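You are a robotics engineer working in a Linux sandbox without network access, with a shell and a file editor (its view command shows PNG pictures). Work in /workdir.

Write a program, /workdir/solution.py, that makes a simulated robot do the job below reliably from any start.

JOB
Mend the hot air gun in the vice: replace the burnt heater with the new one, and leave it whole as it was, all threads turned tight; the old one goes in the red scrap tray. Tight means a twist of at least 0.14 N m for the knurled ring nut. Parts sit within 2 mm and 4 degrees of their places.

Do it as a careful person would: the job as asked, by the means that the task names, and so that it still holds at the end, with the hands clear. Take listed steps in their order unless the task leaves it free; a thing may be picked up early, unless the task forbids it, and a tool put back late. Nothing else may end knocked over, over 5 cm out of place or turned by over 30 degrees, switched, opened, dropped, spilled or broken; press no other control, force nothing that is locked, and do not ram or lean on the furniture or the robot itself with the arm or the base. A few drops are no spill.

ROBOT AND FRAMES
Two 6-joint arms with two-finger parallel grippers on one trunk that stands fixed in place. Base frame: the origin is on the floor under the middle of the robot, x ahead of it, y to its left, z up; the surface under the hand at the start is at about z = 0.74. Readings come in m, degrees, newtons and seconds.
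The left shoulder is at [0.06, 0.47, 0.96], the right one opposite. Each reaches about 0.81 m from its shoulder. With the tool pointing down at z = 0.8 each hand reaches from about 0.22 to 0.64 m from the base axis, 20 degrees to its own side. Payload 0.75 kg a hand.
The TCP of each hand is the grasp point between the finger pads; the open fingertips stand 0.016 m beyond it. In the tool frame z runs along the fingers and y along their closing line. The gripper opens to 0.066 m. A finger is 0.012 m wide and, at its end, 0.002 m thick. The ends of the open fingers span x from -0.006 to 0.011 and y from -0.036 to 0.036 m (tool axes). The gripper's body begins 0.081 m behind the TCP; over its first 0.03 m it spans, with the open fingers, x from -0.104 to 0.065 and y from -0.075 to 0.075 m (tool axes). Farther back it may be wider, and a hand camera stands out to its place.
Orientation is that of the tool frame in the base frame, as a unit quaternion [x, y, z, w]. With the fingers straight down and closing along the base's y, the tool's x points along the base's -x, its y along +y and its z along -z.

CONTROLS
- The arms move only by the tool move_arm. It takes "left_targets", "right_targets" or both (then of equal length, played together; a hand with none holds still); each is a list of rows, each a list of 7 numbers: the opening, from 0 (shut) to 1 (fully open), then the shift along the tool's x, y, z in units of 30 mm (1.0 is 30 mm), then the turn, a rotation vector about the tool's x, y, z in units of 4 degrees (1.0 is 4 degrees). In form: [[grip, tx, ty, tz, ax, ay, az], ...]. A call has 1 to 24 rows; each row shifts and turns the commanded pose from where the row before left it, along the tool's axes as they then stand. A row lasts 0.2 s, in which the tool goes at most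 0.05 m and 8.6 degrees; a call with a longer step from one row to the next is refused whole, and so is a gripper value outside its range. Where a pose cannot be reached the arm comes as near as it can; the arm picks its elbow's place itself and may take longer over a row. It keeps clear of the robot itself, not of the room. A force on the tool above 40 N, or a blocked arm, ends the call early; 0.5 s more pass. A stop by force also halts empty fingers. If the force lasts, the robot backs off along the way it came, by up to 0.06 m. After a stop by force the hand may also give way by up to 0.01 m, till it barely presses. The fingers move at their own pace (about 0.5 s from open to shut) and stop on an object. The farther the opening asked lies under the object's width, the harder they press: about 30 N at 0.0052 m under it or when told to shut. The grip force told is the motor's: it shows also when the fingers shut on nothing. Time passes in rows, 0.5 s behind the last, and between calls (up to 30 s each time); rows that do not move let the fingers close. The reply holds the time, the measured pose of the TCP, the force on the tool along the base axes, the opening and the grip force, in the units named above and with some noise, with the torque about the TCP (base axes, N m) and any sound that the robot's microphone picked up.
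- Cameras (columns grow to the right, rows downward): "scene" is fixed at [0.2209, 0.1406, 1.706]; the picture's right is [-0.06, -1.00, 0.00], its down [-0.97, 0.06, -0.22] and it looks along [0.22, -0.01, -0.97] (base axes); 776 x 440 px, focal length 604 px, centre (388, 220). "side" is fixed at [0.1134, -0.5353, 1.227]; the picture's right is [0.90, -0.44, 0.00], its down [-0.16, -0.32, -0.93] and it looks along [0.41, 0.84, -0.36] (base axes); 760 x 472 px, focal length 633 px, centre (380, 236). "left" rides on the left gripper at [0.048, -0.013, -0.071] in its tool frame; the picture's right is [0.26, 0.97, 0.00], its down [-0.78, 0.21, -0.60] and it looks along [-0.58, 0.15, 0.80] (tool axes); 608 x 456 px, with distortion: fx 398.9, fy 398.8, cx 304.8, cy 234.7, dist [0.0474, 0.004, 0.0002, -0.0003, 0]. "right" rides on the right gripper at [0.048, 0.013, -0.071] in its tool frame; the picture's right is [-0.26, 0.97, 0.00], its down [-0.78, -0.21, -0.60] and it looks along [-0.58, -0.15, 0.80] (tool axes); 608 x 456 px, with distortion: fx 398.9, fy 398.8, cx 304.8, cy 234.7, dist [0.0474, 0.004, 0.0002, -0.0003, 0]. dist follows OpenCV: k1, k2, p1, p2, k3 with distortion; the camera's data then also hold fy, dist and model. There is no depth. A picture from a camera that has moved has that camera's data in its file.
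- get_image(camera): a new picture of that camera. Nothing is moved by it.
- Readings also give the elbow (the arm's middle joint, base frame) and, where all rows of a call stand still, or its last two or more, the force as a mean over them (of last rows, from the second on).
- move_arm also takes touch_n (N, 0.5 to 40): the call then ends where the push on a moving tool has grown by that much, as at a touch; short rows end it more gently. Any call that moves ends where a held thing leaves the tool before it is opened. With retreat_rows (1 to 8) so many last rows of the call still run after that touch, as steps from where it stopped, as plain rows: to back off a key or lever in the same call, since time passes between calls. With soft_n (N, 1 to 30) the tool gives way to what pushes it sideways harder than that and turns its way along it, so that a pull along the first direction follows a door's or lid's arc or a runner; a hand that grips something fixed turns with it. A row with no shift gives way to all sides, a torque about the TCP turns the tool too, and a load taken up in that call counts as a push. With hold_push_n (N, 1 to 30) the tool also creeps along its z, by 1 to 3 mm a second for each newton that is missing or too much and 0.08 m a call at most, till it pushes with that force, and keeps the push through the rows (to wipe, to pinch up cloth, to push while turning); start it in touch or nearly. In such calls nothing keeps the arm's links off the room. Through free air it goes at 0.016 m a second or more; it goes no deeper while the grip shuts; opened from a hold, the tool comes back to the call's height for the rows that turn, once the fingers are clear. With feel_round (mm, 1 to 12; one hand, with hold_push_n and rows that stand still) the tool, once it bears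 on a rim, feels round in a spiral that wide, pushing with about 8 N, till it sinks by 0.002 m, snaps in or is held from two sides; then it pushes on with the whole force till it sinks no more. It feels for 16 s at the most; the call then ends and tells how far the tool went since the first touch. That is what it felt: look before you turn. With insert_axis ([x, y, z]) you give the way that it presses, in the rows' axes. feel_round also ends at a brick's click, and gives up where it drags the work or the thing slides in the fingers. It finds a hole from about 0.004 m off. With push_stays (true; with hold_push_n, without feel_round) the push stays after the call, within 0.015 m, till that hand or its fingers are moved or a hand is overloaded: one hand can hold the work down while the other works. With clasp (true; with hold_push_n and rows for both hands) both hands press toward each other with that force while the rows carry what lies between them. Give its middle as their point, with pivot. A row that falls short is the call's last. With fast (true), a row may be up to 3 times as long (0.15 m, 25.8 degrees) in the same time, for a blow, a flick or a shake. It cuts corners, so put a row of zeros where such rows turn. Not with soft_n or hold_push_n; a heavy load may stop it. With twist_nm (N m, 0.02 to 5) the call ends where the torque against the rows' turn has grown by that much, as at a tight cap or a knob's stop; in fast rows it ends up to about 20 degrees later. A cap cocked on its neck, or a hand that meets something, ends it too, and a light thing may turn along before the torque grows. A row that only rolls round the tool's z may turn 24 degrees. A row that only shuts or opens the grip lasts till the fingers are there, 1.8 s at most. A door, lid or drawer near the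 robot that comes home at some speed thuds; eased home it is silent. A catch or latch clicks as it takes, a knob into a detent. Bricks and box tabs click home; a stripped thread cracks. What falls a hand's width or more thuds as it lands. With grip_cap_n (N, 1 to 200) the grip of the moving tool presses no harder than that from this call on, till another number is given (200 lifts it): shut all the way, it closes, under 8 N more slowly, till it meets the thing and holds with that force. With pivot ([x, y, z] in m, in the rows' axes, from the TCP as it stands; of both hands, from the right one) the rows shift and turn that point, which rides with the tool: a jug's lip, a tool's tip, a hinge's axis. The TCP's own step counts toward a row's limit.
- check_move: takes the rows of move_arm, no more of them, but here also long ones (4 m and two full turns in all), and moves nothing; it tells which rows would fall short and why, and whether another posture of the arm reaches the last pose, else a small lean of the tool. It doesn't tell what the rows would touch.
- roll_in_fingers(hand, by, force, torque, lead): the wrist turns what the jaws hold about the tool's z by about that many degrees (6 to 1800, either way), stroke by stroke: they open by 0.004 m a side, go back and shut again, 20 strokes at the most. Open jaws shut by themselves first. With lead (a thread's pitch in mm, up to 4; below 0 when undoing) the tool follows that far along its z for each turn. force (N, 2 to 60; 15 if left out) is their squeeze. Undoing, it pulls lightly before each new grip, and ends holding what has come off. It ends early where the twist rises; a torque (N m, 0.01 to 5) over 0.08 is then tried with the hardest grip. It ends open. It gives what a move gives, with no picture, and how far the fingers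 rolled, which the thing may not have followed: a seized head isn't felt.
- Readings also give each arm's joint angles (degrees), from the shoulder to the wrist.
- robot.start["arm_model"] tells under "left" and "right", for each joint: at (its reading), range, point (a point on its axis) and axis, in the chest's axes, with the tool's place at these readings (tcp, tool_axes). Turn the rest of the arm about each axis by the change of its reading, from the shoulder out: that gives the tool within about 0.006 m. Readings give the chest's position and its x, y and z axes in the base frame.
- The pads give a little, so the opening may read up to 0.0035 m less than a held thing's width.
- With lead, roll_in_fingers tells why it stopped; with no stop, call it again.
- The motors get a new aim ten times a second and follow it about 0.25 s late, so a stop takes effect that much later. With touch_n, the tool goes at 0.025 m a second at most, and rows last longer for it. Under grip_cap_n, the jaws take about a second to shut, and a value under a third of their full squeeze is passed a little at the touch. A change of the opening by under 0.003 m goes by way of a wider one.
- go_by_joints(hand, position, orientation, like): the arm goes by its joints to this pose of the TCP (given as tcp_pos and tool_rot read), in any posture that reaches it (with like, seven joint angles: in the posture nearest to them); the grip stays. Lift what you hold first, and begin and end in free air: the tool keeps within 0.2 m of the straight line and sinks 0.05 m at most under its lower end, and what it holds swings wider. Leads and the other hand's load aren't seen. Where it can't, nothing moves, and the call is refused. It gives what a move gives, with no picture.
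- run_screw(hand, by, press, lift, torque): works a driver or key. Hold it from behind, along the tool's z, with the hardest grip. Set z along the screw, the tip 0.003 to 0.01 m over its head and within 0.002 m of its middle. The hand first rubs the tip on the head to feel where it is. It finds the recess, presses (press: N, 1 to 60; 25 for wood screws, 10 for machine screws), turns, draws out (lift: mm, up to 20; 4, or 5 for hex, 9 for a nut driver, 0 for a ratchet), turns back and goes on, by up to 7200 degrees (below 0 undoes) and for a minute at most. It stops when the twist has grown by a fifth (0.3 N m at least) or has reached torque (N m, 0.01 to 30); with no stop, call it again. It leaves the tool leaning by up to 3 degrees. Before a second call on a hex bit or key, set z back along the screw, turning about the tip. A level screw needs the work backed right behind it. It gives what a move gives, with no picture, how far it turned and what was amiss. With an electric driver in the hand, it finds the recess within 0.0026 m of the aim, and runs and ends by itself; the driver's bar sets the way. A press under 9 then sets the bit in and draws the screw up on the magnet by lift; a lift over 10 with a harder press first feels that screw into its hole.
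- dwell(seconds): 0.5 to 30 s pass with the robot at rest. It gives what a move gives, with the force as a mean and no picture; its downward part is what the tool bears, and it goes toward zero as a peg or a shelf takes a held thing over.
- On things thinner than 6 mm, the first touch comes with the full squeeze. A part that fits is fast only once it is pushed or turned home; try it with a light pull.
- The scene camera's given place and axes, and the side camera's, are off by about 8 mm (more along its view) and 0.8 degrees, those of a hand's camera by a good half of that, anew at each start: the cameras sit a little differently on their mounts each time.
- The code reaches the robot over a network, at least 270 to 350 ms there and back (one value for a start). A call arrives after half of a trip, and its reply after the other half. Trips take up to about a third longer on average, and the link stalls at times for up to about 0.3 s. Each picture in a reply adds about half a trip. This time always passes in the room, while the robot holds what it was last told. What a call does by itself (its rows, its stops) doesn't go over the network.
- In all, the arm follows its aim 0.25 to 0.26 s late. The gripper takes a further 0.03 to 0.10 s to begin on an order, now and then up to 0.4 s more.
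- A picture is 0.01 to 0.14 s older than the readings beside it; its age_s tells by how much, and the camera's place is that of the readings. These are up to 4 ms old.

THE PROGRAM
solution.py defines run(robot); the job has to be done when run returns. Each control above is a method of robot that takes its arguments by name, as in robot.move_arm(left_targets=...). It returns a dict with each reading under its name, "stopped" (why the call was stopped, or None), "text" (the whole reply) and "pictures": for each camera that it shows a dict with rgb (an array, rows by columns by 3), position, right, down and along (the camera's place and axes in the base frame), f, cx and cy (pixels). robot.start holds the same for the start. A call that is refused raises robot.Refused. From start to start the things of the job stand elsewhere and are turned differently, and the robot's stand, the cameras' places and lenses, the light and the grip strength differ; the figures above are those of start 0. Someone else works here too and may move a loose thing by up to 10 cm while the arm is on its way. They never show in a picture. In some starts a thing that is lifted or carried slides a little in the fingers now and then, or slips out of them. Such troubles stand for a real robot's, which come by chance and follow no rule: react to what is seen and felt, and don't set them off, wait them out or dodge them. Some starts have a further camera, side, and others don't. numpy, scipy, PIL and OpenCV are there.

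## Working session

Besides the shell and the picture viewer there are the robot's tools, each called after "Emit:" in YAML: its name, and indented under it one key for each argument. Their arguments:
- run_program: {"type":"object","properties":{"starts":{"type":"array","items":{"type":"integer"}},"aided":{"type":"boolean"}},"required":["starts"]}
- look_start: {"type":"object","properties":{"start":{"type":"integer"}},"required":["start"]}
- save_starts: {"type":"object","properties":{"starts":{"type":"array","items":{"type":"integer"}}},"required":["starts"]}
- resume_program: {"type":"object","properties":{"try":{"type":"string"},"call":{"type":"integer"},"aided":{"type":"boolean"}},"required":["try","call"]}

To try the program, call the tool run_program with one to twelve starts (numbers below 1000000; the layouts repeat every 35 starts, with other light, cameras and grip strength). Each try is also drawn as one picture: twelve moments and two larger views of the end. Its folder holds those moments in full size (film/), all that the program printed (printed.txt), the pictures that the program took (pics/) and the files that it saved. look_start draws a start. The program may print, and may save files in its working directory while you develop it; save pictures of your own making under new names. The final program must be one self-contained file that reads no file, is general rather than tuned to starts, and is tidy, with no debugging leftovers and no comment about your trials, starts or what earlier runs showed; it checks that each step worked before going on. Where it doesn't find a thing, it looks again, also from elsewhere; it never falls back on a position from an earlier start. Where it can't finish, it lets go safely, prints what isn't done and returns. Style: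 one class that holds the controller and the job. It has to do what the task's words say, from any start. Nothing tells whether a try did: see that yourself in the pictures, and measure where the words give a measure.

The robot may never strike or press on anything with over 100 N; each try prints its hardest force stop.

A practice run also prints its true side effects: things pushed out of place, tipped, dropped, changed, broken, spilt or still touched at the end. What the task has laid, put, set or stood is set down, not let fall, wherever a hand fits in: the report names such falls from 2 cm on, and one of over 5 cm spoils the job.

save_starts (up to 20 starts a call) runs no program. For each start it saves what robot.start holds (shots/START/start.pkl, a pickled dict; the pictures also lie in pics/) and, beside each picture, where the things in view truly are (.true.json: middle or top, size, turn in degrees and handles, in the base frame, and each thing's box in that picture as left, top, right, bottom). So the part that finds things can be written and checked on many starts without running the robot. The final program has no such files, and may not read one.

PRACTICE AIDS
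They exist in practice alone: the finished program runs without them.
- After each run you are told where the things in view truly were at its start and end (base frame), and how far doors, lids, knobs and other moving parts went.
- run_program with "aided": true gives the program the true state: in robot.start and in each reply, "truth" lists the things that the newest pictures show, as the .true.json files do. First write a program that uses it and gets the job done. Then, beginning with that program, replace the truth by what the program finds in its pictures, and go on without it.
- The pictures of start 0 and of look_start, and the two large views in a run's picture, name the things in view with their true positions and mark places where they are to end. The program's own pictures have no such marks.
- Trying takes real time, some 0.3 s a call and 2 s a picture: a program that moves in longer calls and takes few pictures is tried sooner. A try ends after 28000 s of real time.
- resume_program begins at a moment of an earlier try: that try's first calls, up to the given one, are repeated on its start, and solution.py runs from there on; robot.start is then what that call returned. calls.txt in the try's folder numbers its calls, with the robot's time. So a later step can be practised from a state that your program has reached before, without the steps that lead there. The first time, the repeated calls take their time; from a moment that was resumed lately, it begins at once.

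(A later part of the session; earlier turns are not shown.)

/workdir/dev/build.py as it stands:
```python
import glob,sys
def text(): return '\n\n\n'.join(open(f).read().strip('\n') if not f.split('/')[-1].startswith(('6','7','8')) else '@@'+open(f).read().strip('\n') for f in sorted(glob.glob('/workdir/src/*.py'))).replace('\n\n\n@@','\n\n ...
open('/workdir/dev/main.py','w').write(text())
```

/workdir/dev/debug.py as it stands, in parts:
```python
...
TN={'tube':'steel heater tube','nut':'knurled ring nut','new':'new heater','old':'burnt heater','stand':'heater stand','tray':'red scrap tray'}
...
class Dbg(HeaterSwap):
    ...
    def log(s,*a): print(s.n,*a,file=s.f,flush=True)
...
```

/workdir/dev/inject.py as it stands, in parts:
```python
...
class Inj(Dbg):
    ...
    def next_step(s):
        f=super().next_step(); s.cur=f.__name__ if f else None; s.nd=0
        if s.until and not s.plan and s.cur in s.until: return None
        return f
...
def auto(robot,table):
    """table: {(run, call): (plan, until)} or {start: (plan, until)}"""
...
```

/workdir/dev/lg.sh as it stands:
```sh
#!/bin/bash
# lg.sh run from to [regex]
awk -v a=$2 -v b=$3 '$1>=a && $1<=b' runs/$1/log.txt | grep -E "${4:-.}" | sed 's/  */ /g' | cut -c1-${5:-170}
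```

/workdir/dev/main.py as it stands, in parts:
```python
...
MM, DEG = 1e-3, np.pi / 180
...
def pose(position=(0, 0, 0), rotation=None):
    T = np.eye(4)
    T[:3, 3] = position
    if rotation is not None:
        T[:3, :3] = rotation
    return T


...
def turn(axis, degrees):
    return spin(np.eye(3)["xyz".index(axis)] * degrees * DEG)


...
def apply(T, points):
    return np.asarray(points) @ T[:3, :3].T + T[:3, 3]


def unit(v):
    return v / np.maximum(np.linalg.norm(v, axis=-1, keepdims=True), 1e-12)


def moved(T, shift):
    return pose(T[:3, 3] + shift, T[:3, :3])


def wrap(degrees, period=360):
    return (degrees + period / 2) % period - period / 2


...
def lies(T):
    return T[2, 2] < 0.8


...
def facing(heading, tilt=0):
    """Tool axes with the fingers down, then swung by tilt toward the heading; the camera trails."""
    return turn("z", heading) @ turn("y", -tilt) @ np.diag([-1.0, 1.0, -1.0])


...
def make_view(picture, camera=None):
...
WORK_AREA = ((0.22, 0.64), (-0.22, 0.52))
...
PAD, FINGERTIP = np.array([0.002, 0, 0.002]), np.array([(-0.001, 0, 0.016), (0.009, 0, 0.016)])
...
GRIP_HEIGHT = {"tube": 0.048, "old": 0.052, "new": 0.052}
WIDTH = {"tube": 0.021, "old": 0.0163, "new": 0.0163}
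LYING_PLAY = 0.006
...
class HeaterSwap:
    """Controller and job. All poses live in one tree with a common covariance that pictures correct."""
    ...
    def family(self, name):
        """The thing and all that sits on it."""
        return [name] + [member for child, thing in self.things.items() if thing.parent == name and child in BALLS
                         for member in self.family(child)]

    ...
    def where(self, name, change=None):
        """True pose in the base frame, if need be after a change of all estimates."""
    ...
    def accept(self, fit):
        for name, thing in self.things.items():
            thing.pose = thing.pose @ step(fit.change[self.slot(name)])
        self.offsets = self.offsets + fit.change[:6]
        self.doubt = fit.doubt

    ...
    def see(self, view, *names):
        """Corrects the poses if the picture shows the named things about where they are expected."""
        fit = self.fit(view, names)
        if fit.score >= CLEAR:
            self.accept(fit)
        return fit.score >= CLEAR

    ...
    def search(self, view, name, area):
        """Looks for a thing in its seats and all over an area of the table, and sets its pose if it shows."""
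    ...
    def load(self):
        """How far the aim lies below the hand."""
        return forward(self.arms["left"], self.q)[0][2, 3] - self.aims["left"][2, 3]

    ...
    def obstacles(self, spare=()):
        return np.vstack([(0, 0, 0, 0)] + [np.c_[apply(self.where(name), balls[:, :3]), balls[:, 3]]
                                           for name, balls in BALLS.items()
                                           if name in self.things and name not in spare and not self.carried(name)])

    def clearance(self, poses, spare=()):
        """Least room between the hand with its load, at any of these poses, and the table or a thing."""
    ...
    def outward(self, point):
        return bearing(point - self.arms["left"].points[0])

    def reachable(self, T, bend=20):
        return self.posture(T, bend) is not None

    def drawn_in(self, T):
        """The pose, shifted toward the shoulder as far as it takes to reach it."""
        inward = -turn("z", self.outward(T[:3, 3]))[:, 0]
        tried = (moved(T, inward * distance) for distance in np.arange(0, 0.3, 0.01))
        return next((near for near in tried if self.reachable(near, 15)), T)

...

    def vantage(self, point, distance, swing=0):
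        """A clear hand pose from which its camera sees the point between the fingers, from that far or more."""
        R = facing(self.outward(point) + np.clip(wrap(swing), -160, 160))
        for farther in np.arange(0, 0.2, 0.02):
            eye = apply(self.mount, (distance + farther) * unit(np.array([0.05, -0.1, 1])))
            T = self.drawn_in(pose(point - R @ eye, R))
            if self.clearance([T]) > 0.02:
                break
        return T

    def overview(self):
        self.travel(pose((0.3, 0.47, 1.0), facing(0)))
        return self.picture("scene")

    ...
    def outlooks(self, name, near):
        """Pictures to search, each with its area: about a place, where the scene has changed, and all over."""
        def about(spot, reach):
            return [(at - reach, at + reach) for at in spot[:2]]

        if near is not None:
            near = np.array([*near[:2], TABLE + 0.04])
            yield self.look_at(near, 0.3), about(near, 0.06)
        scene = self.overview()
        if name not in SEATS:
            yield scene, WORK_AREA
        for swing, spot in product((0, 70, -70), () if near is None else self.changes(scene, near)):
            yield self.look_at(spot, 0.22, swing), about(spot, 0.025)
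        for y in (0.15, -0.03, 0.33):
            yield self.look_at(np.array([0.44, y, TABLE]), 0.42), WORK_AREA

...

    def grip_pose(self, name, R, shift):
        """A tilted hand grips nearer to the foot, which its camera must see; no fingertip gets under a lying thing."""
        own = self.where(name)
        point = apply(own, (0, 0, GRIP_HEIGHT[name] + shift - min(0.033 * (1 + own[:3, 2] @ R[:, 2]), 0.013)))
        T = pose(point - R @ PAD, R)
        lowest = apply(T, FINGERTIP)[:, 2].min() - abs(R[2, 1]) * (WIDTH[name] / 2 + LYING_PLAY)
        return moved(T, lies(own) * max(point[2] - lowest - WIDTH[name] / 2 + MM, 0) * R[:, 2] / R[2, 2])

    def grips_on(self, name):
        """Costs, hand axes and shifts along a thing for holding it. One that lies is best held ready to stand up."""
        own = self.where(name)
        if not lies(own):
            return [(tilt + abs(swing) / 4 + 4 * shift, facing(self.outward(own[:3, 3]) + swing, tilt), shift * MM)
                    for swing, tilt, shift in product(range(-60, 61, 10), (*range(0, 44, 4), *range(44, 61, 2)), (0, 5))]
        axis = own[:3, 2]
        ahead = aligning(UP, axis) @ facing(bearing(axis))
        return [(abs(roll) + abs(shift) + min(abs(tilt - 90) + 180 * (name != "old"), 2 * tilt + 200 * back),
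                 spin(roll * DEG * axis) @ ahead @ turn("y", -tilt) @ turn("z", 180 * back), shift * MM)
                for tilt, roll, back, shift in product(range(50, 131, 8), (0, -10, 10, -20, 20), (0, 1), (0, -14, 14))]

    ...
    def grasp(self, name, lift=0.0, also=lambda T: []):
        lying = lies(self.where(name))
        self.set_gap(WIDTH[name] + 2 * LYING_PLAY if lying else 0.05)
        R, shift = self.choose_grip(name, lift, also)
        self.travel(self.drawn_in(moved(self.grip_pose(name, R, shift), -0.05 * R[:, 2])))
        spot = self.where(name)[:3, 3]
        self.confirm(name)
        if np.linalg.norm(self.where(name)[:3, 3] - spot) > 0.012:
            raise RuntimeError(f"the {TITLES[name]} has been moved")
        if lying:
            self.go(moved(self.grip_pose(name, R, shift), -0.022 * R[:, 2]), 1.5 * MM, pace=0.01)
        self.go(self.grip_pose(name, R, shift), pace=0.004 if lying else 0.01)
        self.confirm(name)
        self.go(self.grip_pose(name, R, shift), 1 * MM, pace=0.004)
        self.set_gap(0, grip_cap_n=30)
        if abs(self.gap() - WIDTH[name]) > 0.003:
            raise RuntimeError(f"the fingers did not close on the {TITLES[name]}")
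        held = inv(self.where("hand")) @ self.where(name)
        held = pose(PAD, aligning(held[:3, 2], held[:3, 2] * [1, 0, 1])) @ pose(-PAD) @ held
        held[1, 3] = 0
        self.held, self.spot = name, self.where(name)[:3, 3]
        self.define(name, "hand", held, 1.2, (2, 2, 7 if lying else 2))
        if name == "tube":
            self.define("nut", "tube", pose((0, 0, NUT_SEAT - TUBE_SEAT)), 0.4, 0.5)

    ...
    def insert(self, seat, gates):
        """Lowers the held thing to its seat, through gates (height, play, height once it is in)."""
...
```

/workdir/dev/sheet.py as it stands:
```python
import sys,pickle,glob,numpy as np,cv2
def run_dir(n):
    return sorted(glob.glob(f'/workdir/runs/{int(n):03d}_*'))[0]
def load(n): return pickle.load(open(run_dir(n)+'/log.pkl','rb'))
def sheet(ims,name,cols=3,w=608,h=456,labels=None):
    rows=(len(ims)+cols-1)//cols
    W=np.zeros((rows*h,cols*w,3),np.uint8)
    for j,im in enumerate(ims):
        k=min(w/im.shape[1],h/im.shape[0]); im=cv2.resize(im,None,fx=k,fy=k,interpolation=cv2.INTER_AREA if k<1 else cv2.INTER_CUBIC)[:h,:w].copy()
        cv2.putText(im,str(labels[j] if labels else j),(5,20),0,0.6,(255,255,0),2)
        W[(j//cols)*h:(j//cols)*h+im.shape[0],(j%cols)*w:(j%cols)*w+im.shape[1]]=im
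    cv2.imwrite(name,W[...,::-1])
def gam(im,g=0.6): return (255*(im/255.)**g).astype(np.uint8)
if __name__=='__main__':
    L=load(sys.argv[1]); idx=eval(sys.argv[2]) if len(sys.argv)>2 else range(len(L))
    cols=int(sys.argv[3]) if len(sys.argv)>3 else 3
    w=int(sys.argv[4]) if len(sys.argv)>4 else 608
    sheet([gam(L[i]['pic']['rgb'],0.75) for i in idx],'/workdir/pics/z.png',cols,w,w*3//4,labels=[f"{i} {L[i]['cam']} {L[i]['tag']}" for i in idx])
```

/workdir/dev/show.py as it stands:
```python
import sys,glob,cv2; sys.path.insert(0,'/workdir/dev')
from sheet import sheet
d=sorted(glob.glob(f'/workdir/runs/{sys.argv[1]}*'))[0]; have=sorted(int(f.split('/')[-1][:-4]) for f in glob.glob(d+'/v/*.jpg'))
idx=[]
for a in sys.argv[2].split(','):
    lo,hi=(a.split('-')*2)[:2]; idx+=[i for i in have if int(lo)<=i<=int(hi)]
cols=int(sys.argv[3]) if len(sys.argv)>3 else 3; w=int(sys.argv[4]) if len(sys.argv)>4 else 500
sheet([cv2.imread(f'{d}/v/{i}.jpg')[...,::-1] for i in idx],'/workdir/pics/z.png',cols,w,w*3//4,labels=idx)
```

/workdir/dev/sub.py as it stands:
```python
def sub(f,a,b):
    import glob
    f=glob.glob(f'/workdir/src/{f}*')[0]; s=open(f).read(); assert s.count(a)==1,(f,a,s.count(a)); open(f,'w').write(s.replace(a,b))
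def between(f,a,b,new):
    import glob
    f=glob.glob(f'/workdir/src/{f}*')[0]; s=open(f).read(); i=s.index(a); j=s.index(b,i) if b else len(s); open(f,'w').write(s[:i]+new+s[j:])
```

View /workdir/pics/z.png

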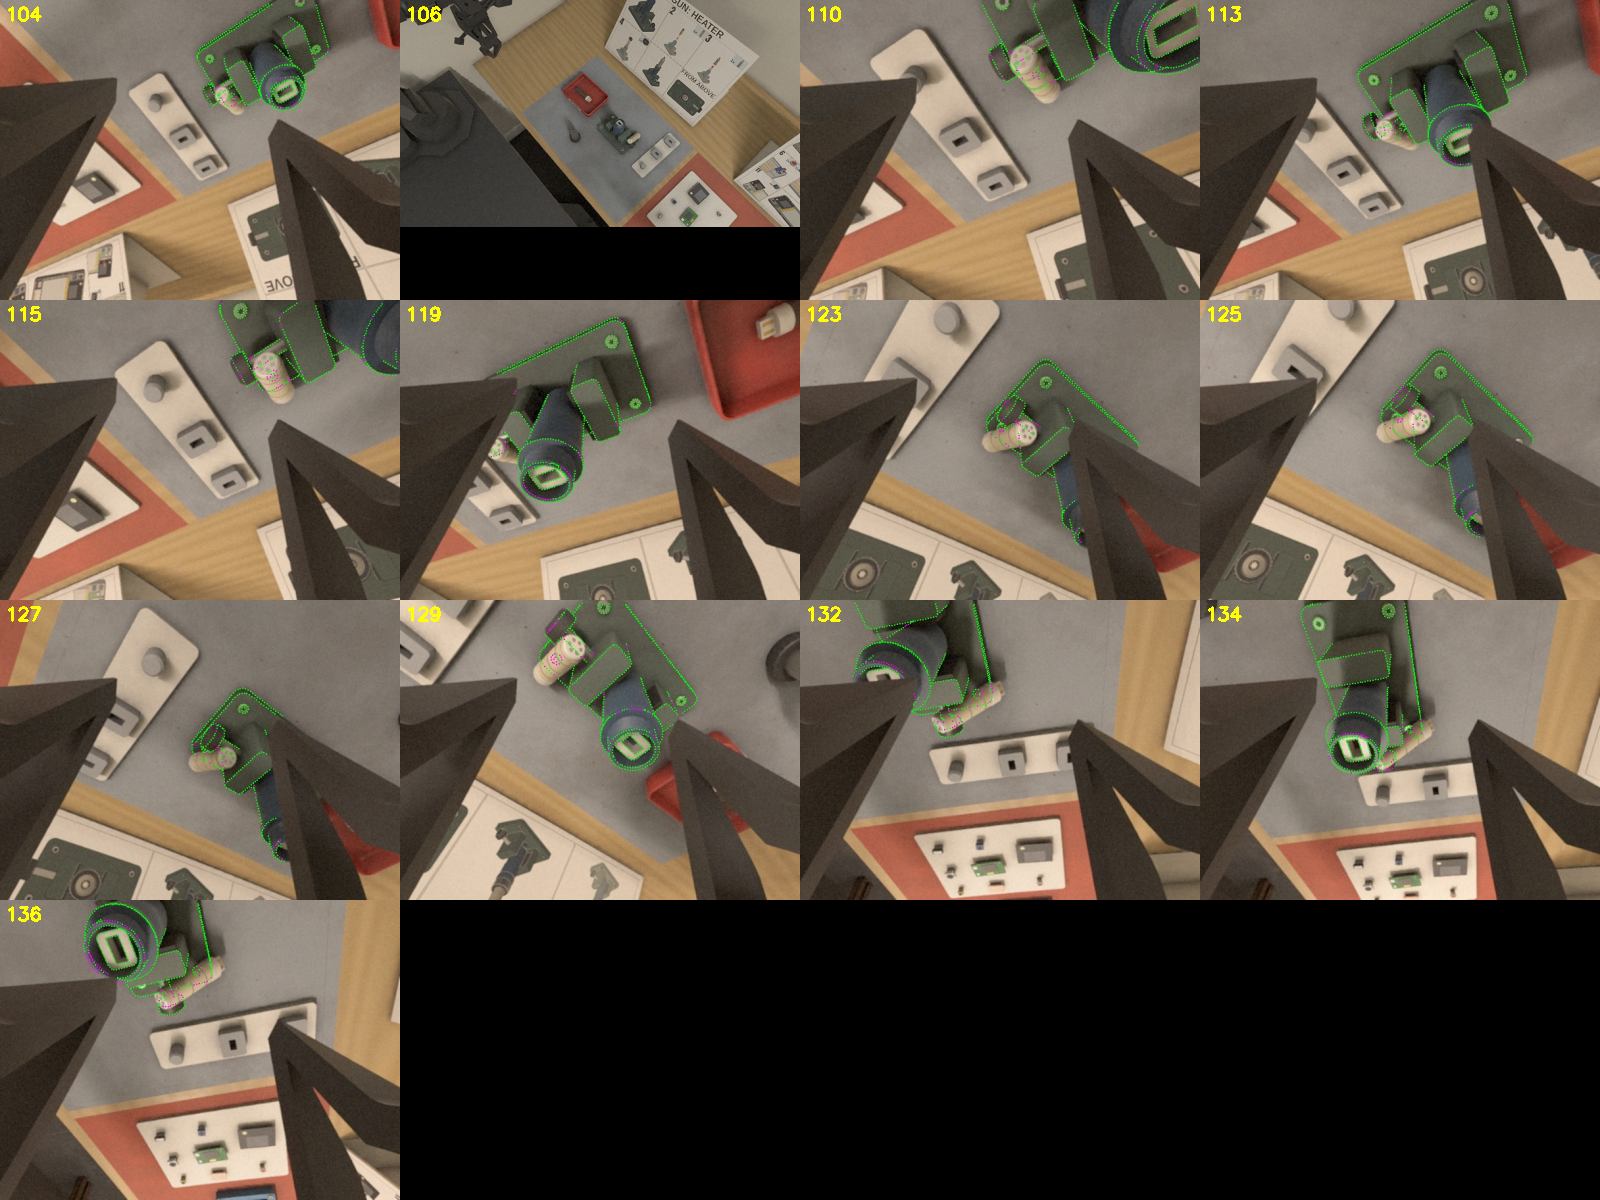

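```bash
cd /workdir; dev/lg.sh 029_start7 64 125 . 150 | head -60; echo; dev/lg.sh 029_start9 95 135 . 150 | head -40
```

```text
64 go [345.8 180.5 859.6] h-45 t0 err [-0.4 0.4 1.0] 0.2 5s F [-2.4 1.1 0.7]
64 ===== scrap_old t 147.7
66 go [345.2 180.9 943.0] h-45 t0 err [0.6 0.3 -0.5] 0.2 2s F [2.5 -1.5 1.7]
67 go [455.6 101.9 943.0] h-43 t0 err [-0.3 -0.1 -1.2] 0.4 3s F [2.1 -1.8 1.0]
68 fol OK 0.72 n804 s1 vice:0.75 old:0.68 D[-0.6 -0.2 0.4 2.2 -0.5 2.8] old[-1.3 -1.8 0.0]y-0 t0.2/0 
69 go [455.3 101.9 893.0] h-43 t0 err [1.1 0.2 -2.1] 0.1 4s F [5.8 -5.0 2.4]
70 fol OK 0.73 n1015 s1 vice:0.76 old:0.71 D[-0.6 -0.2 0.2 2.2 -0.3 2.8] old[-1.1 -1.7 -0.1]y-1 t0.3/0 
70 go [455.4 101.9 892.9] h-43 t0 err [0.3 -0.2 -1.5] 0.2 0s F [5.8 -5.0 2.4]
71 grip 0.0159 33.0
72 go [455.8 102.1 920.6] h-43 t0 err [-1.1 1.0 -0.9] 0.3 3s F [2.1 -2.8 1.4]
73 fol OK 0.73/0.73 n390 s0 old:0.73 D[-0.6 -0.2 0.2 2.2 -0.3 2.8] old[-1.0 -1.6 -0.7]y-1 t0.3/0 H[-1.9 -0.0 -52.4]
73 INJECT drop row 5 of 22
74 TROUBLE scrap_old the burnt heater has slipped
76 go [464.4 291.3 959.7] h-88 t50 err [-1.7 -0.7 0.2] 0.6 3s F [-1.5 -0.1 0.0]
76 ===== find_lost t 176.8
78 go [355.4 182.3 965.8] h-38 t0 err [-1.3 0.3 0.5] 0.2 5s F [-1.2 0.9 -1.4]
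79 fol OK 0.75 n446 s0 vice:0.76 D[-0.6 -0.1 0.2 2.1 -0.3 2.8] 
79 search old True [448.4 197.5 753.5] old[-3.6 -0.3 4.0]y-10 t90.9/91
80 go [417.0 166.7 879.0] h4 t0 err [0.6 1.1 -0.5] 0.4 6s F [-3.4 2.3 -0.6]
81 fol OK 0.66/0.67 n155 s1 old:0.68 D[-0.6 -0.2 0.2 2.0 -0.2 2.8] old[-1.3 -0.2 0.5]y-89 t90.2/91 
81 ===== scrap_old t 189.0
82 go [419.1 167.1 875.4] h4 t0 err [-0.1 -0.5 0.1] 0.1 3s F [4.1 -3.4 1.2]
83 fol OK 0.64/0.67 n160 s0 old:0.65 D[-0.5 -0.2 0.2 2.0 -0.2 2.8] old[-1.1 -0.4 -0.2]y89 t89.9/91 
85 go [505.1 211.5 809.2] h3 t10 err [0.7 -0.3 0.2] 0.3 5s F [-0.5 0.4 0.6]
86 fol OK 0.76/0.76 n201 s0 old:0.78 D[-0.5 -0.2 0.2 2.0 -0.1 2.7] old[-1.2 -0.4 0.0]y-90 t90.1/91 
88 nudge [-0.7 -1.7 0.5] -> [0.0 1.3 0.1] aimz -0.2 F [-1.4 0.5 0.7] 
88 go [505.4 206.7 781.7] h3 t10 err [0.0 1.3 0.1] 0.3 7s F [-1.4 0.5 0.7]
89 go [505.6 202.9 760.1] h3 t10 err [1.1 -0.4 2.8] 0.2 3s F [0.0 -0.3 3.7]
90 fol OK 0.71/0.70 n317 s1 old:0.72 D[-0.4 -0.2 0.2 1.9 -0.1 2.6] old[-1.6 -0.5 0.7]y-85 t90.8/91 
91 nudge [1.3 -0.9 2.3] -> [1.2 -0.6 2.0] aimz -4.2 F [8.4 -4.0 6.7] 
92 nudge [1.2 -0.6 2.0] -> [0.9 -0.6 2.1] aimz -5.7 F [4.3 -2.1 7.3] 
93 nudge [0.9 -0.6 2.1] -> [0.8 -0.4 2.2] aimz -7.3 F [11.2 -4.8 9.7] 
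94 nudge [0.8 -0.4 2.2] -> [0.4 -0.3 2.2] aimz -8.0 F [5.4 -2.1 9.3] 
94 go [505.2 202.8 760.5] h3 t10 err [0.4 -0.3 2.2] 0.3 13s F [5.4 -2.1 9.3]
95 grip 0.0189 33.2
96 go [504.6 202.9 792.4] h3 t10 err [-1.0 0.7 -1.0] 0.3 4s F [3.7 -2.5 0.5]
97 fol OK 0.65/0.68/0.68/0.66/0.69/0.69/0.69 WIDE n279 s3 old:0.71 D[-0.4 -0.2 0.2 1.9 -0.1 2.6] old[-2.7 -0.7 4.0]y-56 t94.9/91 H[-56.2 -1.8 -7.4]
98 go [468.6 244.7 815.5] h-88 t5 err [-1.6 1.0 -1.4] 0.6 9s F [2.1 -1.1 -0.2]
99 fol OK 0.64/0.69/0.69/0.70/0.71/0.69/0.60 WIDE n280 s2 old:0.72 D[-0.4 -0.2 0.2 1.9 -0.1 2.6] old[-0.6 -0.5 1.8]y77 t87.5/86 H[-55.3 -1.7 -10.8]
99 fol FAIL 0.37/0.44 WIDE n151 s12 tray:0.48 D[-0.4 -0.2 0.2 1.9 -0.1 2.6] tray[-72.0 -10.9 -51.0]y-90 t0.0/4 
99 TROUBLE scrap_old the scrap tray is not where it was
100 go [466.6 245.2 854.3] h-88 t4 err [-0.5 0.5 -0.8] 0.4 7s F [-0.9 1.7 -0.1]
100 ===== scrap_old t 247.7
101 go [401.6 274.5 887.4] h-26 t0 err [-1.5 -0.2 0.3] 0.2 4s F [1.4 -1.7 0.6]
102 fol FAIL 0.35/0.29 n112 s10 tray:0.39 D[-0.4 -0.2 0.2 1.9 -0.1 2.6] tray[65.0 -82.9 -127.0]y28 t0.0/0 
103 go [360.4 278.5 965.8] h-26 t0 err [-0.7 0.2 0.5] 0.2 4s F [-4.5 2.8 -2.1]
104 fol OK 0.76 n73 s0 vice:0.79 D[-0.5 -0.2 0.2 1.9 -0.3 2.8] 
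104 search tray False 
105 go [300.0 470.0 1000.0] h0 t0 err [0.0 -0.3 -1.3] 0.5 6s F [-0.1 0.2 -2.6]
106 fol OK 0.75 n220 s0 vice:0.76 D[-0.5 -0.2 0.2 1.9 -0.3 2.8] 
106 search tray True [311.6 -172.6 740.0] tray[46.6 -716.6 -238.0]y-0 t0.0/0
108 go [249.0 -80.6 887.4] h-69 t0 err [1.2 2.3 -5.5] 1.2 9s F [0.1 -0.1 1.3]
109 fol OK 0.59/0.54 n57 s12 tray:0.66 D[-1.5 -0.3 0.2 -2.0 1.3 3.8] tray[5.6 -154.5 -125.0]y69 t0.0/1 
110 fol OK 0.70/0.72 n279 s2 old:0.71 D[-1.5 -0.3 0.2 -2.0 1.2 3.8] old[18.8 13.0 1.6]y-74 t93.8/91 H[-55.4 -1.7 -10.5]
110 TROUBLE scrap_old a pose is out of reach
111 go [266.8 -56.3 923.4] h-67 t5 err [0.4 1.8 -10.9] 1.0 7s F [3.4 -13.0 2.2]
111 ===== scrap_old t 277.5
112 go [251.4 -89.8 887.4] h-69 t0 err [1.7 0.9 -2.7] 0.6 2s F [-1.2 5.7 0.0]
113 fol FAIL 0.44/0.47 n46 s1 tray:0.48 D[-1.5 -0.3 0.2 -2.0 1.2 3.8] tray[21.6 -127.5 -121.0]y72 t0.0/4 
114 go [227.9 -68.1 965.8] h-69 t0 err [0.2 -0.3 0.6] 0.4 4s F [0.7 -5.9 2.4]

95 nudge [0.9 -0.3 1.0] -> [0.1 0.6 -1.3] aimz 2.6 F [3.2 -4.5 1.9] 
95 go [410.0 -72.7 801.2] h-57 t20 err [0.1 0.6 -1.3] 0.5 19s F [3.2 -4.5 1.9]
96 grip 0.0162 33.1
97 go [409.0 -71.9 827.5] h-57 t20 err [-0.3 0.5 -0.5] 0.2 4s F [-6.9 11.1 1.1]
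98 fol OK 0.71/0.71 n398 s1 new:0.72 D[-0.6 -0.3 -0.0 1.1 0.7 2.1] new[3.1 2.5 0.1]y0 t0.9/1 H[-16.5 0.9 -45.9]
98 INJECT drop row 5 of 9
99 TROUBLE fit_new the new heater has slipped
101 go [403.3 -63.4 954.6] h-57 t19 err [0.5 0.1 -2.9] 0.2 3s F [3.7 -5.5 2.5]
101 ===== find_lost t 252.4
103 go [322.1 -11.7 966.1] h-57 t0 err [-0.2 -0.3 -1.4] 0.1 3s F [-3.7 8.1 -2.1]
104 fol OK 0.73 n266 s0 vice:0.74 D[-0.6 -0.3 -0.0 0.8 0.6 2.2] 
104 search new False 
105 go [300.0 470.0 1000.0] h0 t0 err [-0.4 0.7 -2.3] 1.0 9s F [-4.6 -1.0 -3.6]
108 go [358.8 -34.4 872.6] h-57 t0 err [1.5 0.3 -1.8] 0.4 8s F [-4.5 7.0 0.0]
109 fol OK 0.70 n165 s0 vice:0.72 D[-0.5 -0.3 -0.0 0.9 0.7 2.3] 
109 search new False 
110 go [363.9 -1.9 872.6] h-55 t0 err [0.7 0.5 -1.5] 0.3 5s F [-7.1 10.3 -0.7]
111 fol OK 0.72 n314 s0 vice:0.73 D[-0.5 -0.2 -0.1 0.9 0.6 2.2] 
111 search new False 
112 go [330.3 -57.8 872.6] h-61 t0 err [0.5 -0.9 1.3] 0.4 5s F [-3.4 6.3 1.4]
113 fol FAIL 0.00 n0 s0 D[-0.5 -0.2 -0.1 0.9 0.6 2.2] 
113 search new True [409.9 -188.5 752.1] new[4.2 0.4 -3.4]y71 t92.5/91
115 go [351.0 -52.1 808.4] h90 t0 err [-0.2 1.6 -6.1] 0.7 9s F [-1.4 2.8 0.3]
116 fol FAIL 0.00/0.00 n0 s0 D[-0.6 -0.2 -0.1 0.9 0.6 2.2] new[4.2 0.4 -3.4]y71 t92.5/91 
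118 go [301.5 -39.5 966.1] h-61 t0 err [-0.5 -1.1 -8.0] 0.9 8s F [4.9 -9.3 2.6]
119 fol OK 0.70 n185 s0 vice:0.72 D[-0.6 -0.2 -0.1 0.8 0.5 2.5] 
119 search new True [414.2 -187.3 749.3] new[6.5 1.7 -4.6]y-81 t89.7/91
121 go [354.2 -50.4 807.0] h-267 t0 err [-0.3 1.8 -9.2] 0.6 10s F [-3.2 6.4 -1.5]
122 fol FAIL 0.00/0.00 n0 s0 D[-0.6 -0.2 -0.2 0.8 0.5 2.6] new[6.5 1.7 -4.6]y-81 t89.7/91 
124 go [303.5 -38.7 966.1] h-61 t0 err [0.6 -0.0 -2.1] 0.4 8s F [3.3 -7.8 3.1]
125 fol OK 0.69 n182 s0 vice:0.71 D[-0.6 -0.2 -0.2 0.8 0.5 2.7] 
125 search new True [412.5 -188.1 750.2] new[6.2 0.9 -4.6]y-84 t91.3/91
127 go [353.1 -51.7 807.1] h-270 t0 err [1.3 -1.9 -0.4] 0.6 10s F [-0.5 1.5 -0.4]
128 fol FAIL 0.00/0.00 n0 s0 D[-0.6 -0.2 -0.2 0.8 0.6 2.7] new[6.2 0.9 -4.6]y-84 t91.3/91 
130 go [303.2 -39.4 966.1] h-61 t0 err [-0.6 -0.4 -7.0] 0.7 8s F [4.4 -11.7 3.0]
131 fol OK 0.69 n183 s0 vice:0.70 D[-0.6 -0.2 -0.2 0.9 0.5 2.6] 
131 search new True [411.5 -187.9 751.5] new[5.6 1.0 -3.8]y-61 t92.1/91
131 TROUBLE find_lost the new heater was not found
133 go [298.6 -30.4 997.5] h-61 t1 err [-0.1 0.6 5.3] 0.5 3s F [-3.2 7.8 -2.2]
133 ===== find_lost t 343.8
```

```bash
cd /workdir; python3 dev/show.py 029_start7 "76-100" 4 400
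```

```text
(no output)
```

View /workdir/pics/z.png

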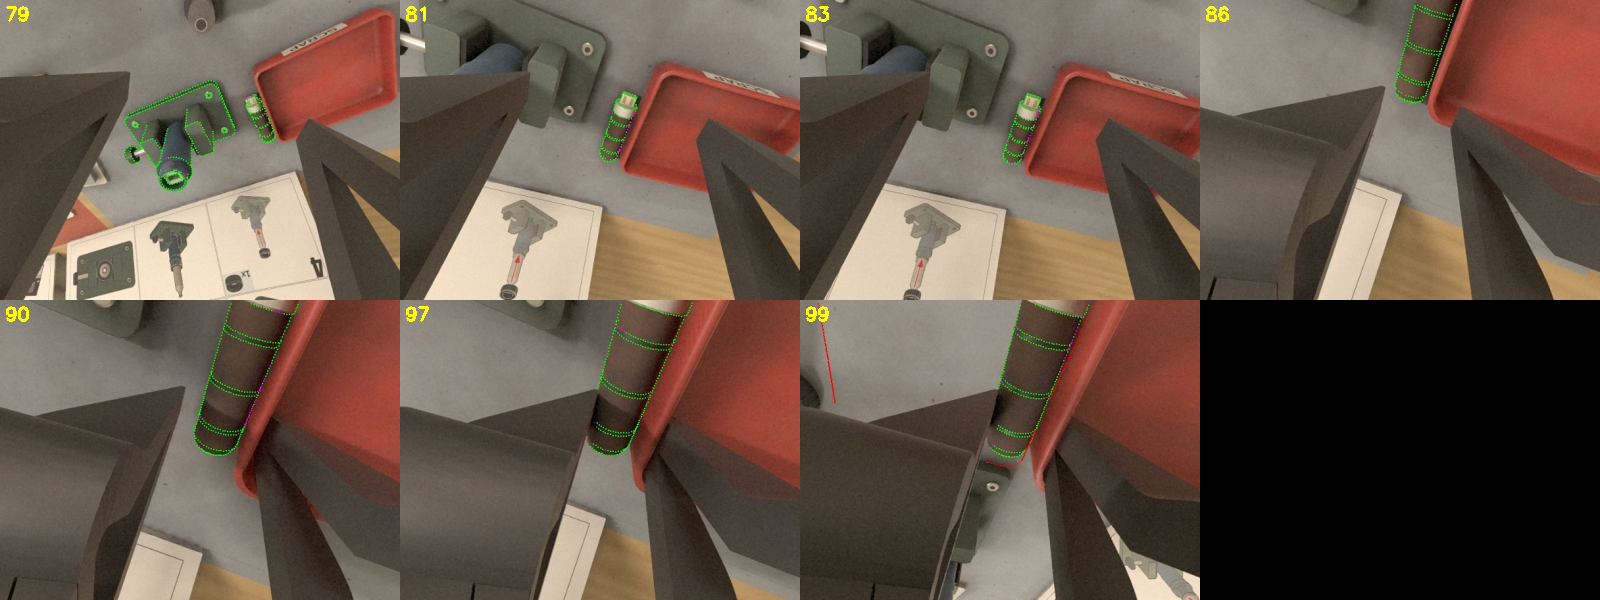

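```bash
cd /workdir; grep -h " grip 0" runs/02[0-9]_*/log.txt | awk '{printf "%.4f\n",$3}' | sort | uniq -c | awk '{printf "%s:%s ",$2,$1}'; echo; cat dev/off.py; ls dev
```

```text
0.0126:1 0.0156:1 0.0158:4 0.0159:33 0.0160:23 0.0161:15 0.0162:12 0.0163:1 0.0164:2 0.0189:1 0.0203:8 0.0204:29 0.0205:35 0.0206:8 0.0207:3 0.0208:8 0.0209:3 0.0335:1 0.0338:7 0.0339:8 0.0340:35 0.0341:21 0.0342:26 0.0343:28 0.0344:20 0.0345:12 0.0346:33 0.0347:36 0.0348:45 0.0349:47 0.0350:30 0.0351:13 0.0352:10 0.0353:8 0.0354:7 0.0355:4 0.0356:2 0.0532:1 
# offline helpers
import sys,glob,pickle; sys.path.insert(0,'/workdir/dev')
from debug import *
from sheet import sheet
def state(run,n):
    d=sorted(glob.glob(f'/workdir/runs/{run}*'))[0]
    snap,raw,cam=pickle.load(open(f'{d}/v/{n}.pkl','rb'))
    J=HeaterSwap.__new__(HeaterSwap); J.__dict__.update(snap); J.raw=raw
    return J,make_view(raw,cam)
def zoom(J,view,names,box=None,k=3,change=None,g=0.7,dots=True):
    x0,y0,x1,y1=box or (0,0,*view.size)
    im=(255*(J.raw['rgb'][y0:y1,x0:x1]/255.)**g).astype(np.uint8); im=cv2.resize(im,None,fx=k,fy=k,interpolation=cv2.INTER_CUBIC)
    if dots:
      for n,m in J.outlines(view,names,change,spacing=5).items():
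        px,nn=edge_normals(view,m,J.in_view(view,n,change)); d,w=choose_edges(*edge_offers(view,px,nn,3),1.2)
        for p,ww in zip((px-[x0,y0]+.5)*k-.5,w): cv2.circle(im,tuple(np.round(p).astype(int)),1,(0,255,0) if ww>.4 else (255,0,255),-1)
    return im
def show(ims,cols=None):
    h=max(i.shape[0] for i in ims); w=max(i.shape[1] for i in ims); sheet(ims,'/workdir/pics/z.png',cols or len(ims),w,h)
def plot(x,y,c=None,title='',w=360,h=260,xl=None,yl=None,line=False):
    im=np.full((h,w,3),255,np.uint8); x=np.asarray(x,float); y=np.asarray(y,float)
    xl=xl or (x.min(),x.max()+1e-9); yl=yl or (y.min(),y.max()+1e-9)
    X=lambda v:int(35+(v-xl[0])/(xl[1]-xl[0])*(w-45)); Y=lambda v:int(h-18-(v-yl[0])/(yl[1]-yl[0])*(h-40))
    for lim,ax in((xl,0),(yl,1)):
        s=10**np.floor(np.log10((lim[1]-lim[0])/3)); s*=[k for k in(1,2,5,10) if (lim[1]-lim[0])/(s*k)<8][0]
        for v in np.arange(np.ceil(lim[0]/s),np.floor(lim[1]/s)+1)*s:
            col=(120,)*3 if abs(v)<1e-9 else (220,)*3
            if ax==0: cv2.line(im,(X(v),20),(X(v),h-18),col); cv2.putText(im,f'{v:g}',(X(v)-8,h-4),0,.35,(0,0,0))
            else: cv2.line(im,(35,Y(v)),(w-10,Y(v)),col); cv2.putText(im,f'{v:g}',(0,Y(v)+4),0,.35,(0,0,0))
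    c=np.arange(len(x)) if c is None else np.asarray(c,float); cs=cv2.applyColorMap(((c-c.min())/(np.ptp(c)+1e-9)*255).astype(np.uint8),cv2.COLORMAP_JET)[:,0,::-1]
    for i,(a,b,k) in enumerate(zip(x,y,cs)):
        cv2.circle(im,(X(a),Y(b)),2,tuple(map(int,k)),-1)
        if line and i: cv2.line(im,(X(x[i-1]),Y(y[i-1])),(X(a),Y(b)),(150,150,150))
    cv2.putText(im,title,(60,14),0,.45,(0,0,0)); return im
def replay(run,ns,act):
    """Carries the estimates through the saved pictures ns; act(J,view,n) does the looking."""
    J=None
    for n in ns:
        K,v=state(run,n)
        if J is not None:
            way=np.linalg.norm((K.q-J.q)*[1,1,1,1,1,0.1]); J.doubt[:6,:6]+=np.diag(min(0.025+0.3*way,0.5)*np.radians([1,1,1,3,3,3]))**2
            for k in('q','state','truth','raw'): setattr(J,k,getattr(K,k))
            for k in('finger a','finger b'): J.things[k]=K.things[k]
        else: J=K
        act(J,v,n)
    return J
__pycache__
ba.py
build.py
debug.py
dig.py
f1.pkl
f2.pkl
fallback_028.py
fing0.py
fing1.py
fing2.py
g1.pkl
g2.pkl
geo1.py
geo2.py
inject.py
kin.py
lg.sh
lib.py
main.py
models.py
nud.py
obs1.pkl
obs2.pkl
off.py
rect.py
sheet.py
show.py
solution_inject.py
sub.py
vis.py
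```

```bash
cd /workdir; cat > /tmp/e.py <<'EOF'
import sys; sys.path.insert(0,'/workdir/dev')
from sub import *
between('80','    def vantage','    def overview','''    def vantage(self, point, distance, swing=0):
        """A clear hand pose from which its camera sees the point between the fingers, from that far or more."""
        for share, farther in product((1, 0.7, 0.4, 0), np.arange(0, 0.2, 0.02)):
            R = facing(self.outward(point) + share * np.clip(wrap(swing), -160, 160))
            eye = apply(self.mount, (distance + farther) * unit(np.array([0.05, -0.1, 1])))
            T = pose(point - R @ eye, R)
            if (share * swing == 0 or self.reachable(T, 15)) and self.clearance([self.drawn_in(T)]) > 0.02:
                break
        return self.drawn_in(T)

''')
sub('82','WIDTH[name]) > 0.003:','WIDTH[name]) > 0.0018:')
between('82','    def grip_pose','    def grips_on','''    def grip_pose(self, name, R, shift):
        """A tilted hand grips nearer to the foot, which its camera must see."""
        own = self.where(name)
        point = apply(own, (0, 0, GRIP_HEIGHT[name] + shift - min(0.033 * (1 + own[:3, 2] @ R[:, 2]), 0.013)))
        T = pose(point - R @ PAD, R)
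        if not lies(own):
            return T
        # No fingertip gets under a lying thing, and one wedges it away from a wall that it lies against.
        lowest = apply(T, FINGERTIP)[:, 2].min() - abs(R[2, 1]) * (WIDTH[name] / 2 + LYING_PLAY)
        balls = self.obstacles(self.family(name))
        room = np.linalg.norm(balls[:, :3] - point, axis=1) - balls[:, 3]
        aside = np.sign((point - balls[room.argmin(), :3]) @ R[:, 1]) * (room.min() < WIDTH[name] / 2) * LYING_PLAY
        return moved(T, max(point[2] - lowest - WIDTH[name] / 2 + MM, 0) * R[:, 2] / R[2, 2] + aside * R[:, 1])

''')
EOF
python3 /tmp/e.py; python3 dev/build.py
cat > /tmp/reg.py <<'EOF'
import sys; sys.path.insert(0,'/workdir/dev')
from off import *
import json
from multiprocessing import Pool
def f(a):
    run=a
    out=[]
    n=min(int(x.split('/')[-1][:-4]) for x in glob.glob(f'{run}/v/*.pkl'))
    snap,raw,cam=pickle.load(open(f'{run}/v/{n}.pkl','rb'))
    J=HeaterSwap.__new__(HeaterSwap); J.__dict__.update(snap); v=make_view(raw,cam)
    for name in('vice','stand','tray'):
        acc=[]; J.accept=lambda fit:(acc.append(fit),HeaterSwap.accept(J,fit))
        t0=time.time(); ok=J.search(v,name,WORK_AREA); t=J.truth.get(TN.get(name))
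        e=np.linalg.norm(J.where(name)[:2,3]-t['centre'][:2])*1000 if ok and t else -1
        out.append(f"{name} {acc[0].score if ok else 0:.2f} e{e:.0f}")
    return run.split('/')[-1],out
runs=sorted(glob.glob('/workdir/runs/02[3-8]_*'))
with Pool(4) as p:
    for r,o in p.map(f,runs): print(r,*o)
EOF
nproc; OMP_NUM_THREADS=1 python3 /tmp/reg.py | awk '{printf "%s %s/%s %s/%s %s | ",$1,$3,$6,$7,$9,$10; if(NR%3==0)print ""}'
```

```text
2multiprocessing.pool.RemoteTraceback: 
"""
Traceback (most recent call last):
  File "/tmp/reg.py", line 8, in f
    n=min(int(x.split('/')[-1][:-4]) for x in glob.glob(f'{run}/v/*.pkl'))
ValueError: min() iterable argument is empty
"""

The above exception was the direct cause of the following exception:

Traceback (most recent call last):
  File "/tmp/reg.py", line 19, in <module>
    for r,o in p.map(f,runs): print(r,*o)
               ~~~~~^^^^^^^^
ValueError: min() iterable argument is empty
```

```bash
cd /workdir; sed -i "s#^runs=.*#runs=[r for r in sorted(glob.glob('/workdir/runs/02[3-7]_*')) if glob.glob(r+'/v/*.pkl') and os.path.exists(r+'/ck_0.pkl')]#; s/Pool(4)/Pool(2)/" /tmp/reg.py; grep -n "aside = np.sign" dev/main.py | head -2; OMP_NUM_THREADS=1 timeout 550 python3 /tmp/reg.py | awk '{printf "%s %s/%s %s/%s %s | ",$1,$3,$6,$7,$9,$10; if(NR%3==0)print ""}'
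```

```text
1145:        aside = np.sign((point - balls[room.argmin(), :3]) @ R[:, 1]) * (room.min() < WIDTH[name] / 2) * LYING_PLAY
024_start10 0.69/0.78 e16/0.70 e21 | 024_start11 0.67/0.78 e-1/0.67 e13 | 024_start12 0.65/0.77 e19/0.73 e22 | 
024_start13 0.66/0.77 e-1/0.66 e10 | 024_start15 0.71/0.74 e-1/0.77 e7 | 024_start16 0.72/0.75 e11/0.77 e10 | 
024_start18 0.71/0.79 e-1/0.65 e22 | 024_start19 0.69/0.78 e-1/0.74 e11 | 024_start20 0.71/0.77 e4/0.61 e5 | 
024_start9 0.70/0.77 e5/0.62 e9 | 025_start21 0.72/0.78 e-1/0.66 e30 | 025_start22 0.69/0.78 e-1/0.67 e6 | 
025_start23 0.68/0.79 e-1/0.73 e9 | 025_start25 0.69/0.77 e-1/0.71 e5 | 025_start26 0.65/0.77 e-1/0.60 e6 | 
025_start27 0.68/0.77 e16/0.68 e15 | 025_start28 0.71/0.78 e21/0.68 e20 | 025_start29 0.70/0.77 e-1/0.62 e10 | 
025_start30 0.69/0.78 e-1/0.67 e10 | 025_start31 0.70/0.77 e-1/0.67 e9 | 025_start32 0.68/0.77 e-1/0.71 e15 | 
025_start33 0.72/0.77 e-1/0.64 e14 | 026_start17 0.69/0.76 e-1/0.74 e21 | 026_start23 0.69/0.79 e-1/0.73 e9 | 
026_start26 0.65/0.77 e-1/0.60 e6 | 026_start28 0.72/0.77 e21/0.68 e20 | 026_start34 0.69/0.78 e-1/0.68 e7 | 
026_start5 0.69/0.78 e-1/0.64 e4 | 027_start0 0.71/0.78 e-1/0.69 e17 | 027_start11 0.67/0.78 e-1/0.67 e13 | 
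027_start3 0.68/0.78 e-1/0.67 e6 | 027_start7 0.70/0.77 e-1/0.65 e5 | 027_start8 0.66/0.77 e-1/0.66 e12 | 
027_start9 0.70/0.77 e5/0.63 e9 | 
```

```bash
cd /workdir; cat > /tmp/e.py <<'EOF'
import sys; sys.path.insert(0,'/workdir/dev')
from sub import *
sub('80','yield scene, WORK_AREA\n','yield scene, WORK_AREA if near is None else about(near, 0.13)\n')
s=open('/workdir/dev/inject.py').read()
s=s.replace("""        if s.until and not s.plan""","""        if s.plan and s.plan[0][0]==s.cur and isinstance(s.plan[0][1],str):
            _,name,(dx,dy,a)=s.plan[0]; s.plan=s.plan[1:]; t=s.things[name]
            t.pose=moved(t.pose,(dx,dy,0))@pose(rotation=turn('z',a)); s.log('  INJECT shift',name); return f
        if s.until and not s.plan""")
open('/workdir/dev/inject.py','w').write(s)
EOF
python3 /tmp/e.py; python3 dev/build.py
cat > solution.py <<'EOF'
import sys; sys.path.insert(0,'/workdir/dev')
from inject import auto
def run(robot): auto(robot,{
 ('029_start7',81):([],['fit_new']),
 ('029_start9',101):([],['refit_tube']),
 2:([('scrap_old','tray',(-.04,.07,15)),('fit_new','stand',(.03,-.08,-15)),('refit_tube','tube',(.02,-.08,0))],['tighten_nut']),
 4:([('scrap_old','tray',(.02,-.025,5)),('fit_new','stand',(-.025,.02,10)),('refit_tube','tube',(-.02,.02,0)),('refit_tube',2,.5)],['tighten_nut']),
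 })
EOF
grep -n "" runs/029_start7/calls.txt | sed -n 80,83p
```

```text
80:80 189.0 s move_arm
81:81 189.4 s get_image
82:82 192.1 s move_arm
83:83 192.4 s get_image
```

Emit:
resume_program:
  try: "029_start7"
  call: 81
  aided: true

```text
start 7: the program ran to its end; ended at 280 s after 38 calls; force stops 0; side effects: none; picture: runs/030_start7/film.png
truly, at the start (base frame, m): steel heater tube middle [0.455, 0.105, 0.891], turned -90.0 degrees; new heater middle [0.415, -0.047, 0.782], turned -103.0 degrees; knurled ring nut middle [0.455, 0.105, 0.85], turned -90.0 degrees; scrap top [0.465, 0.275, 0.744], turned -87.0 degrees; heater stand middle [0.415, -0.047, 0.753], turned -103.0 degrees; earpiece middle [0.373, -0.163, 0.754], turned -95.0 degrees; wide camera middle [0.433, -0.163, 0.755], turned -98.0 degrees; main camera middle [0.373, -0.225, 0.755], turned -84.0 degrees; main board middle [0.433, -0.221, 0.754], turned -87.0 degrees; main board cover middle [0.505, -0.195, 0.752], turned -93.0 degrees; small parts board middle [0.445, -0.225, 0.746], turned -90.0 degrees; red scrap tray middle [0.465, 0.275, 0.754], turned -87.0 degrees; front camera middle [0.373, -0.283, 0.754], turned -86.0 degrees; copper shield can middle [0.433, -0.283, 0.752], turned -94.0 degrees; hot air gun leaflet middle [0.691, 0.015, 0.873], turned -89.0 degrees; vibration motor middle [0.505, -0.275, 0.754], turned -90.0 degrees
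truly, at the end (base frame, m): steel heater tube middle [0.345, 0.182, 0.783], turned -92.0 degrees; new heater middle [0.415, -0.047, 0.782], turned -103.0 degrees; knurled ring nut middle [0.345, 0.183, 0.747], turned 100.0 degrees; burnt heater middle [0.481, 0.306, 0.753], turned -9.0 degrees; scrap top [0.481, 0.312, 0.744], turned -96.0 degrees; front camera middle [0.373, -0.283, 0.754], turned -86.0 degrees; main camera middle [0.373, -0.225, 0.755], turned -84.0 degrees; red scrap tray middle [0.481, 0.312, 0.754], turned -96.0 degrees; copper shield can middle [0.433, -0.283, 0.752], turned -94.0 degrees; main board middle [0.433, -0.221, 0.754], turned -87.0 degrees; earpiece middle [0.373, -0.163, 0.754], turned -95.0 degrees; empty phone frame middle [0.465, -0.45, 0.754], turned -90.0 degrees; small parts board middle [0.445, -0.225, 0.746], turned -90.0 degrees; vibration motor middle [0.505, -0.275, 0.754], turned -90.0 degrees; wide camera middle [0.433, -0.163, 0.755], turned -98.0 degrees; main board cover middle [0.505, -0.195, 0.752], turned -93.0 degrees
Trouble: the scrap tray is not where it was.
Done.
```

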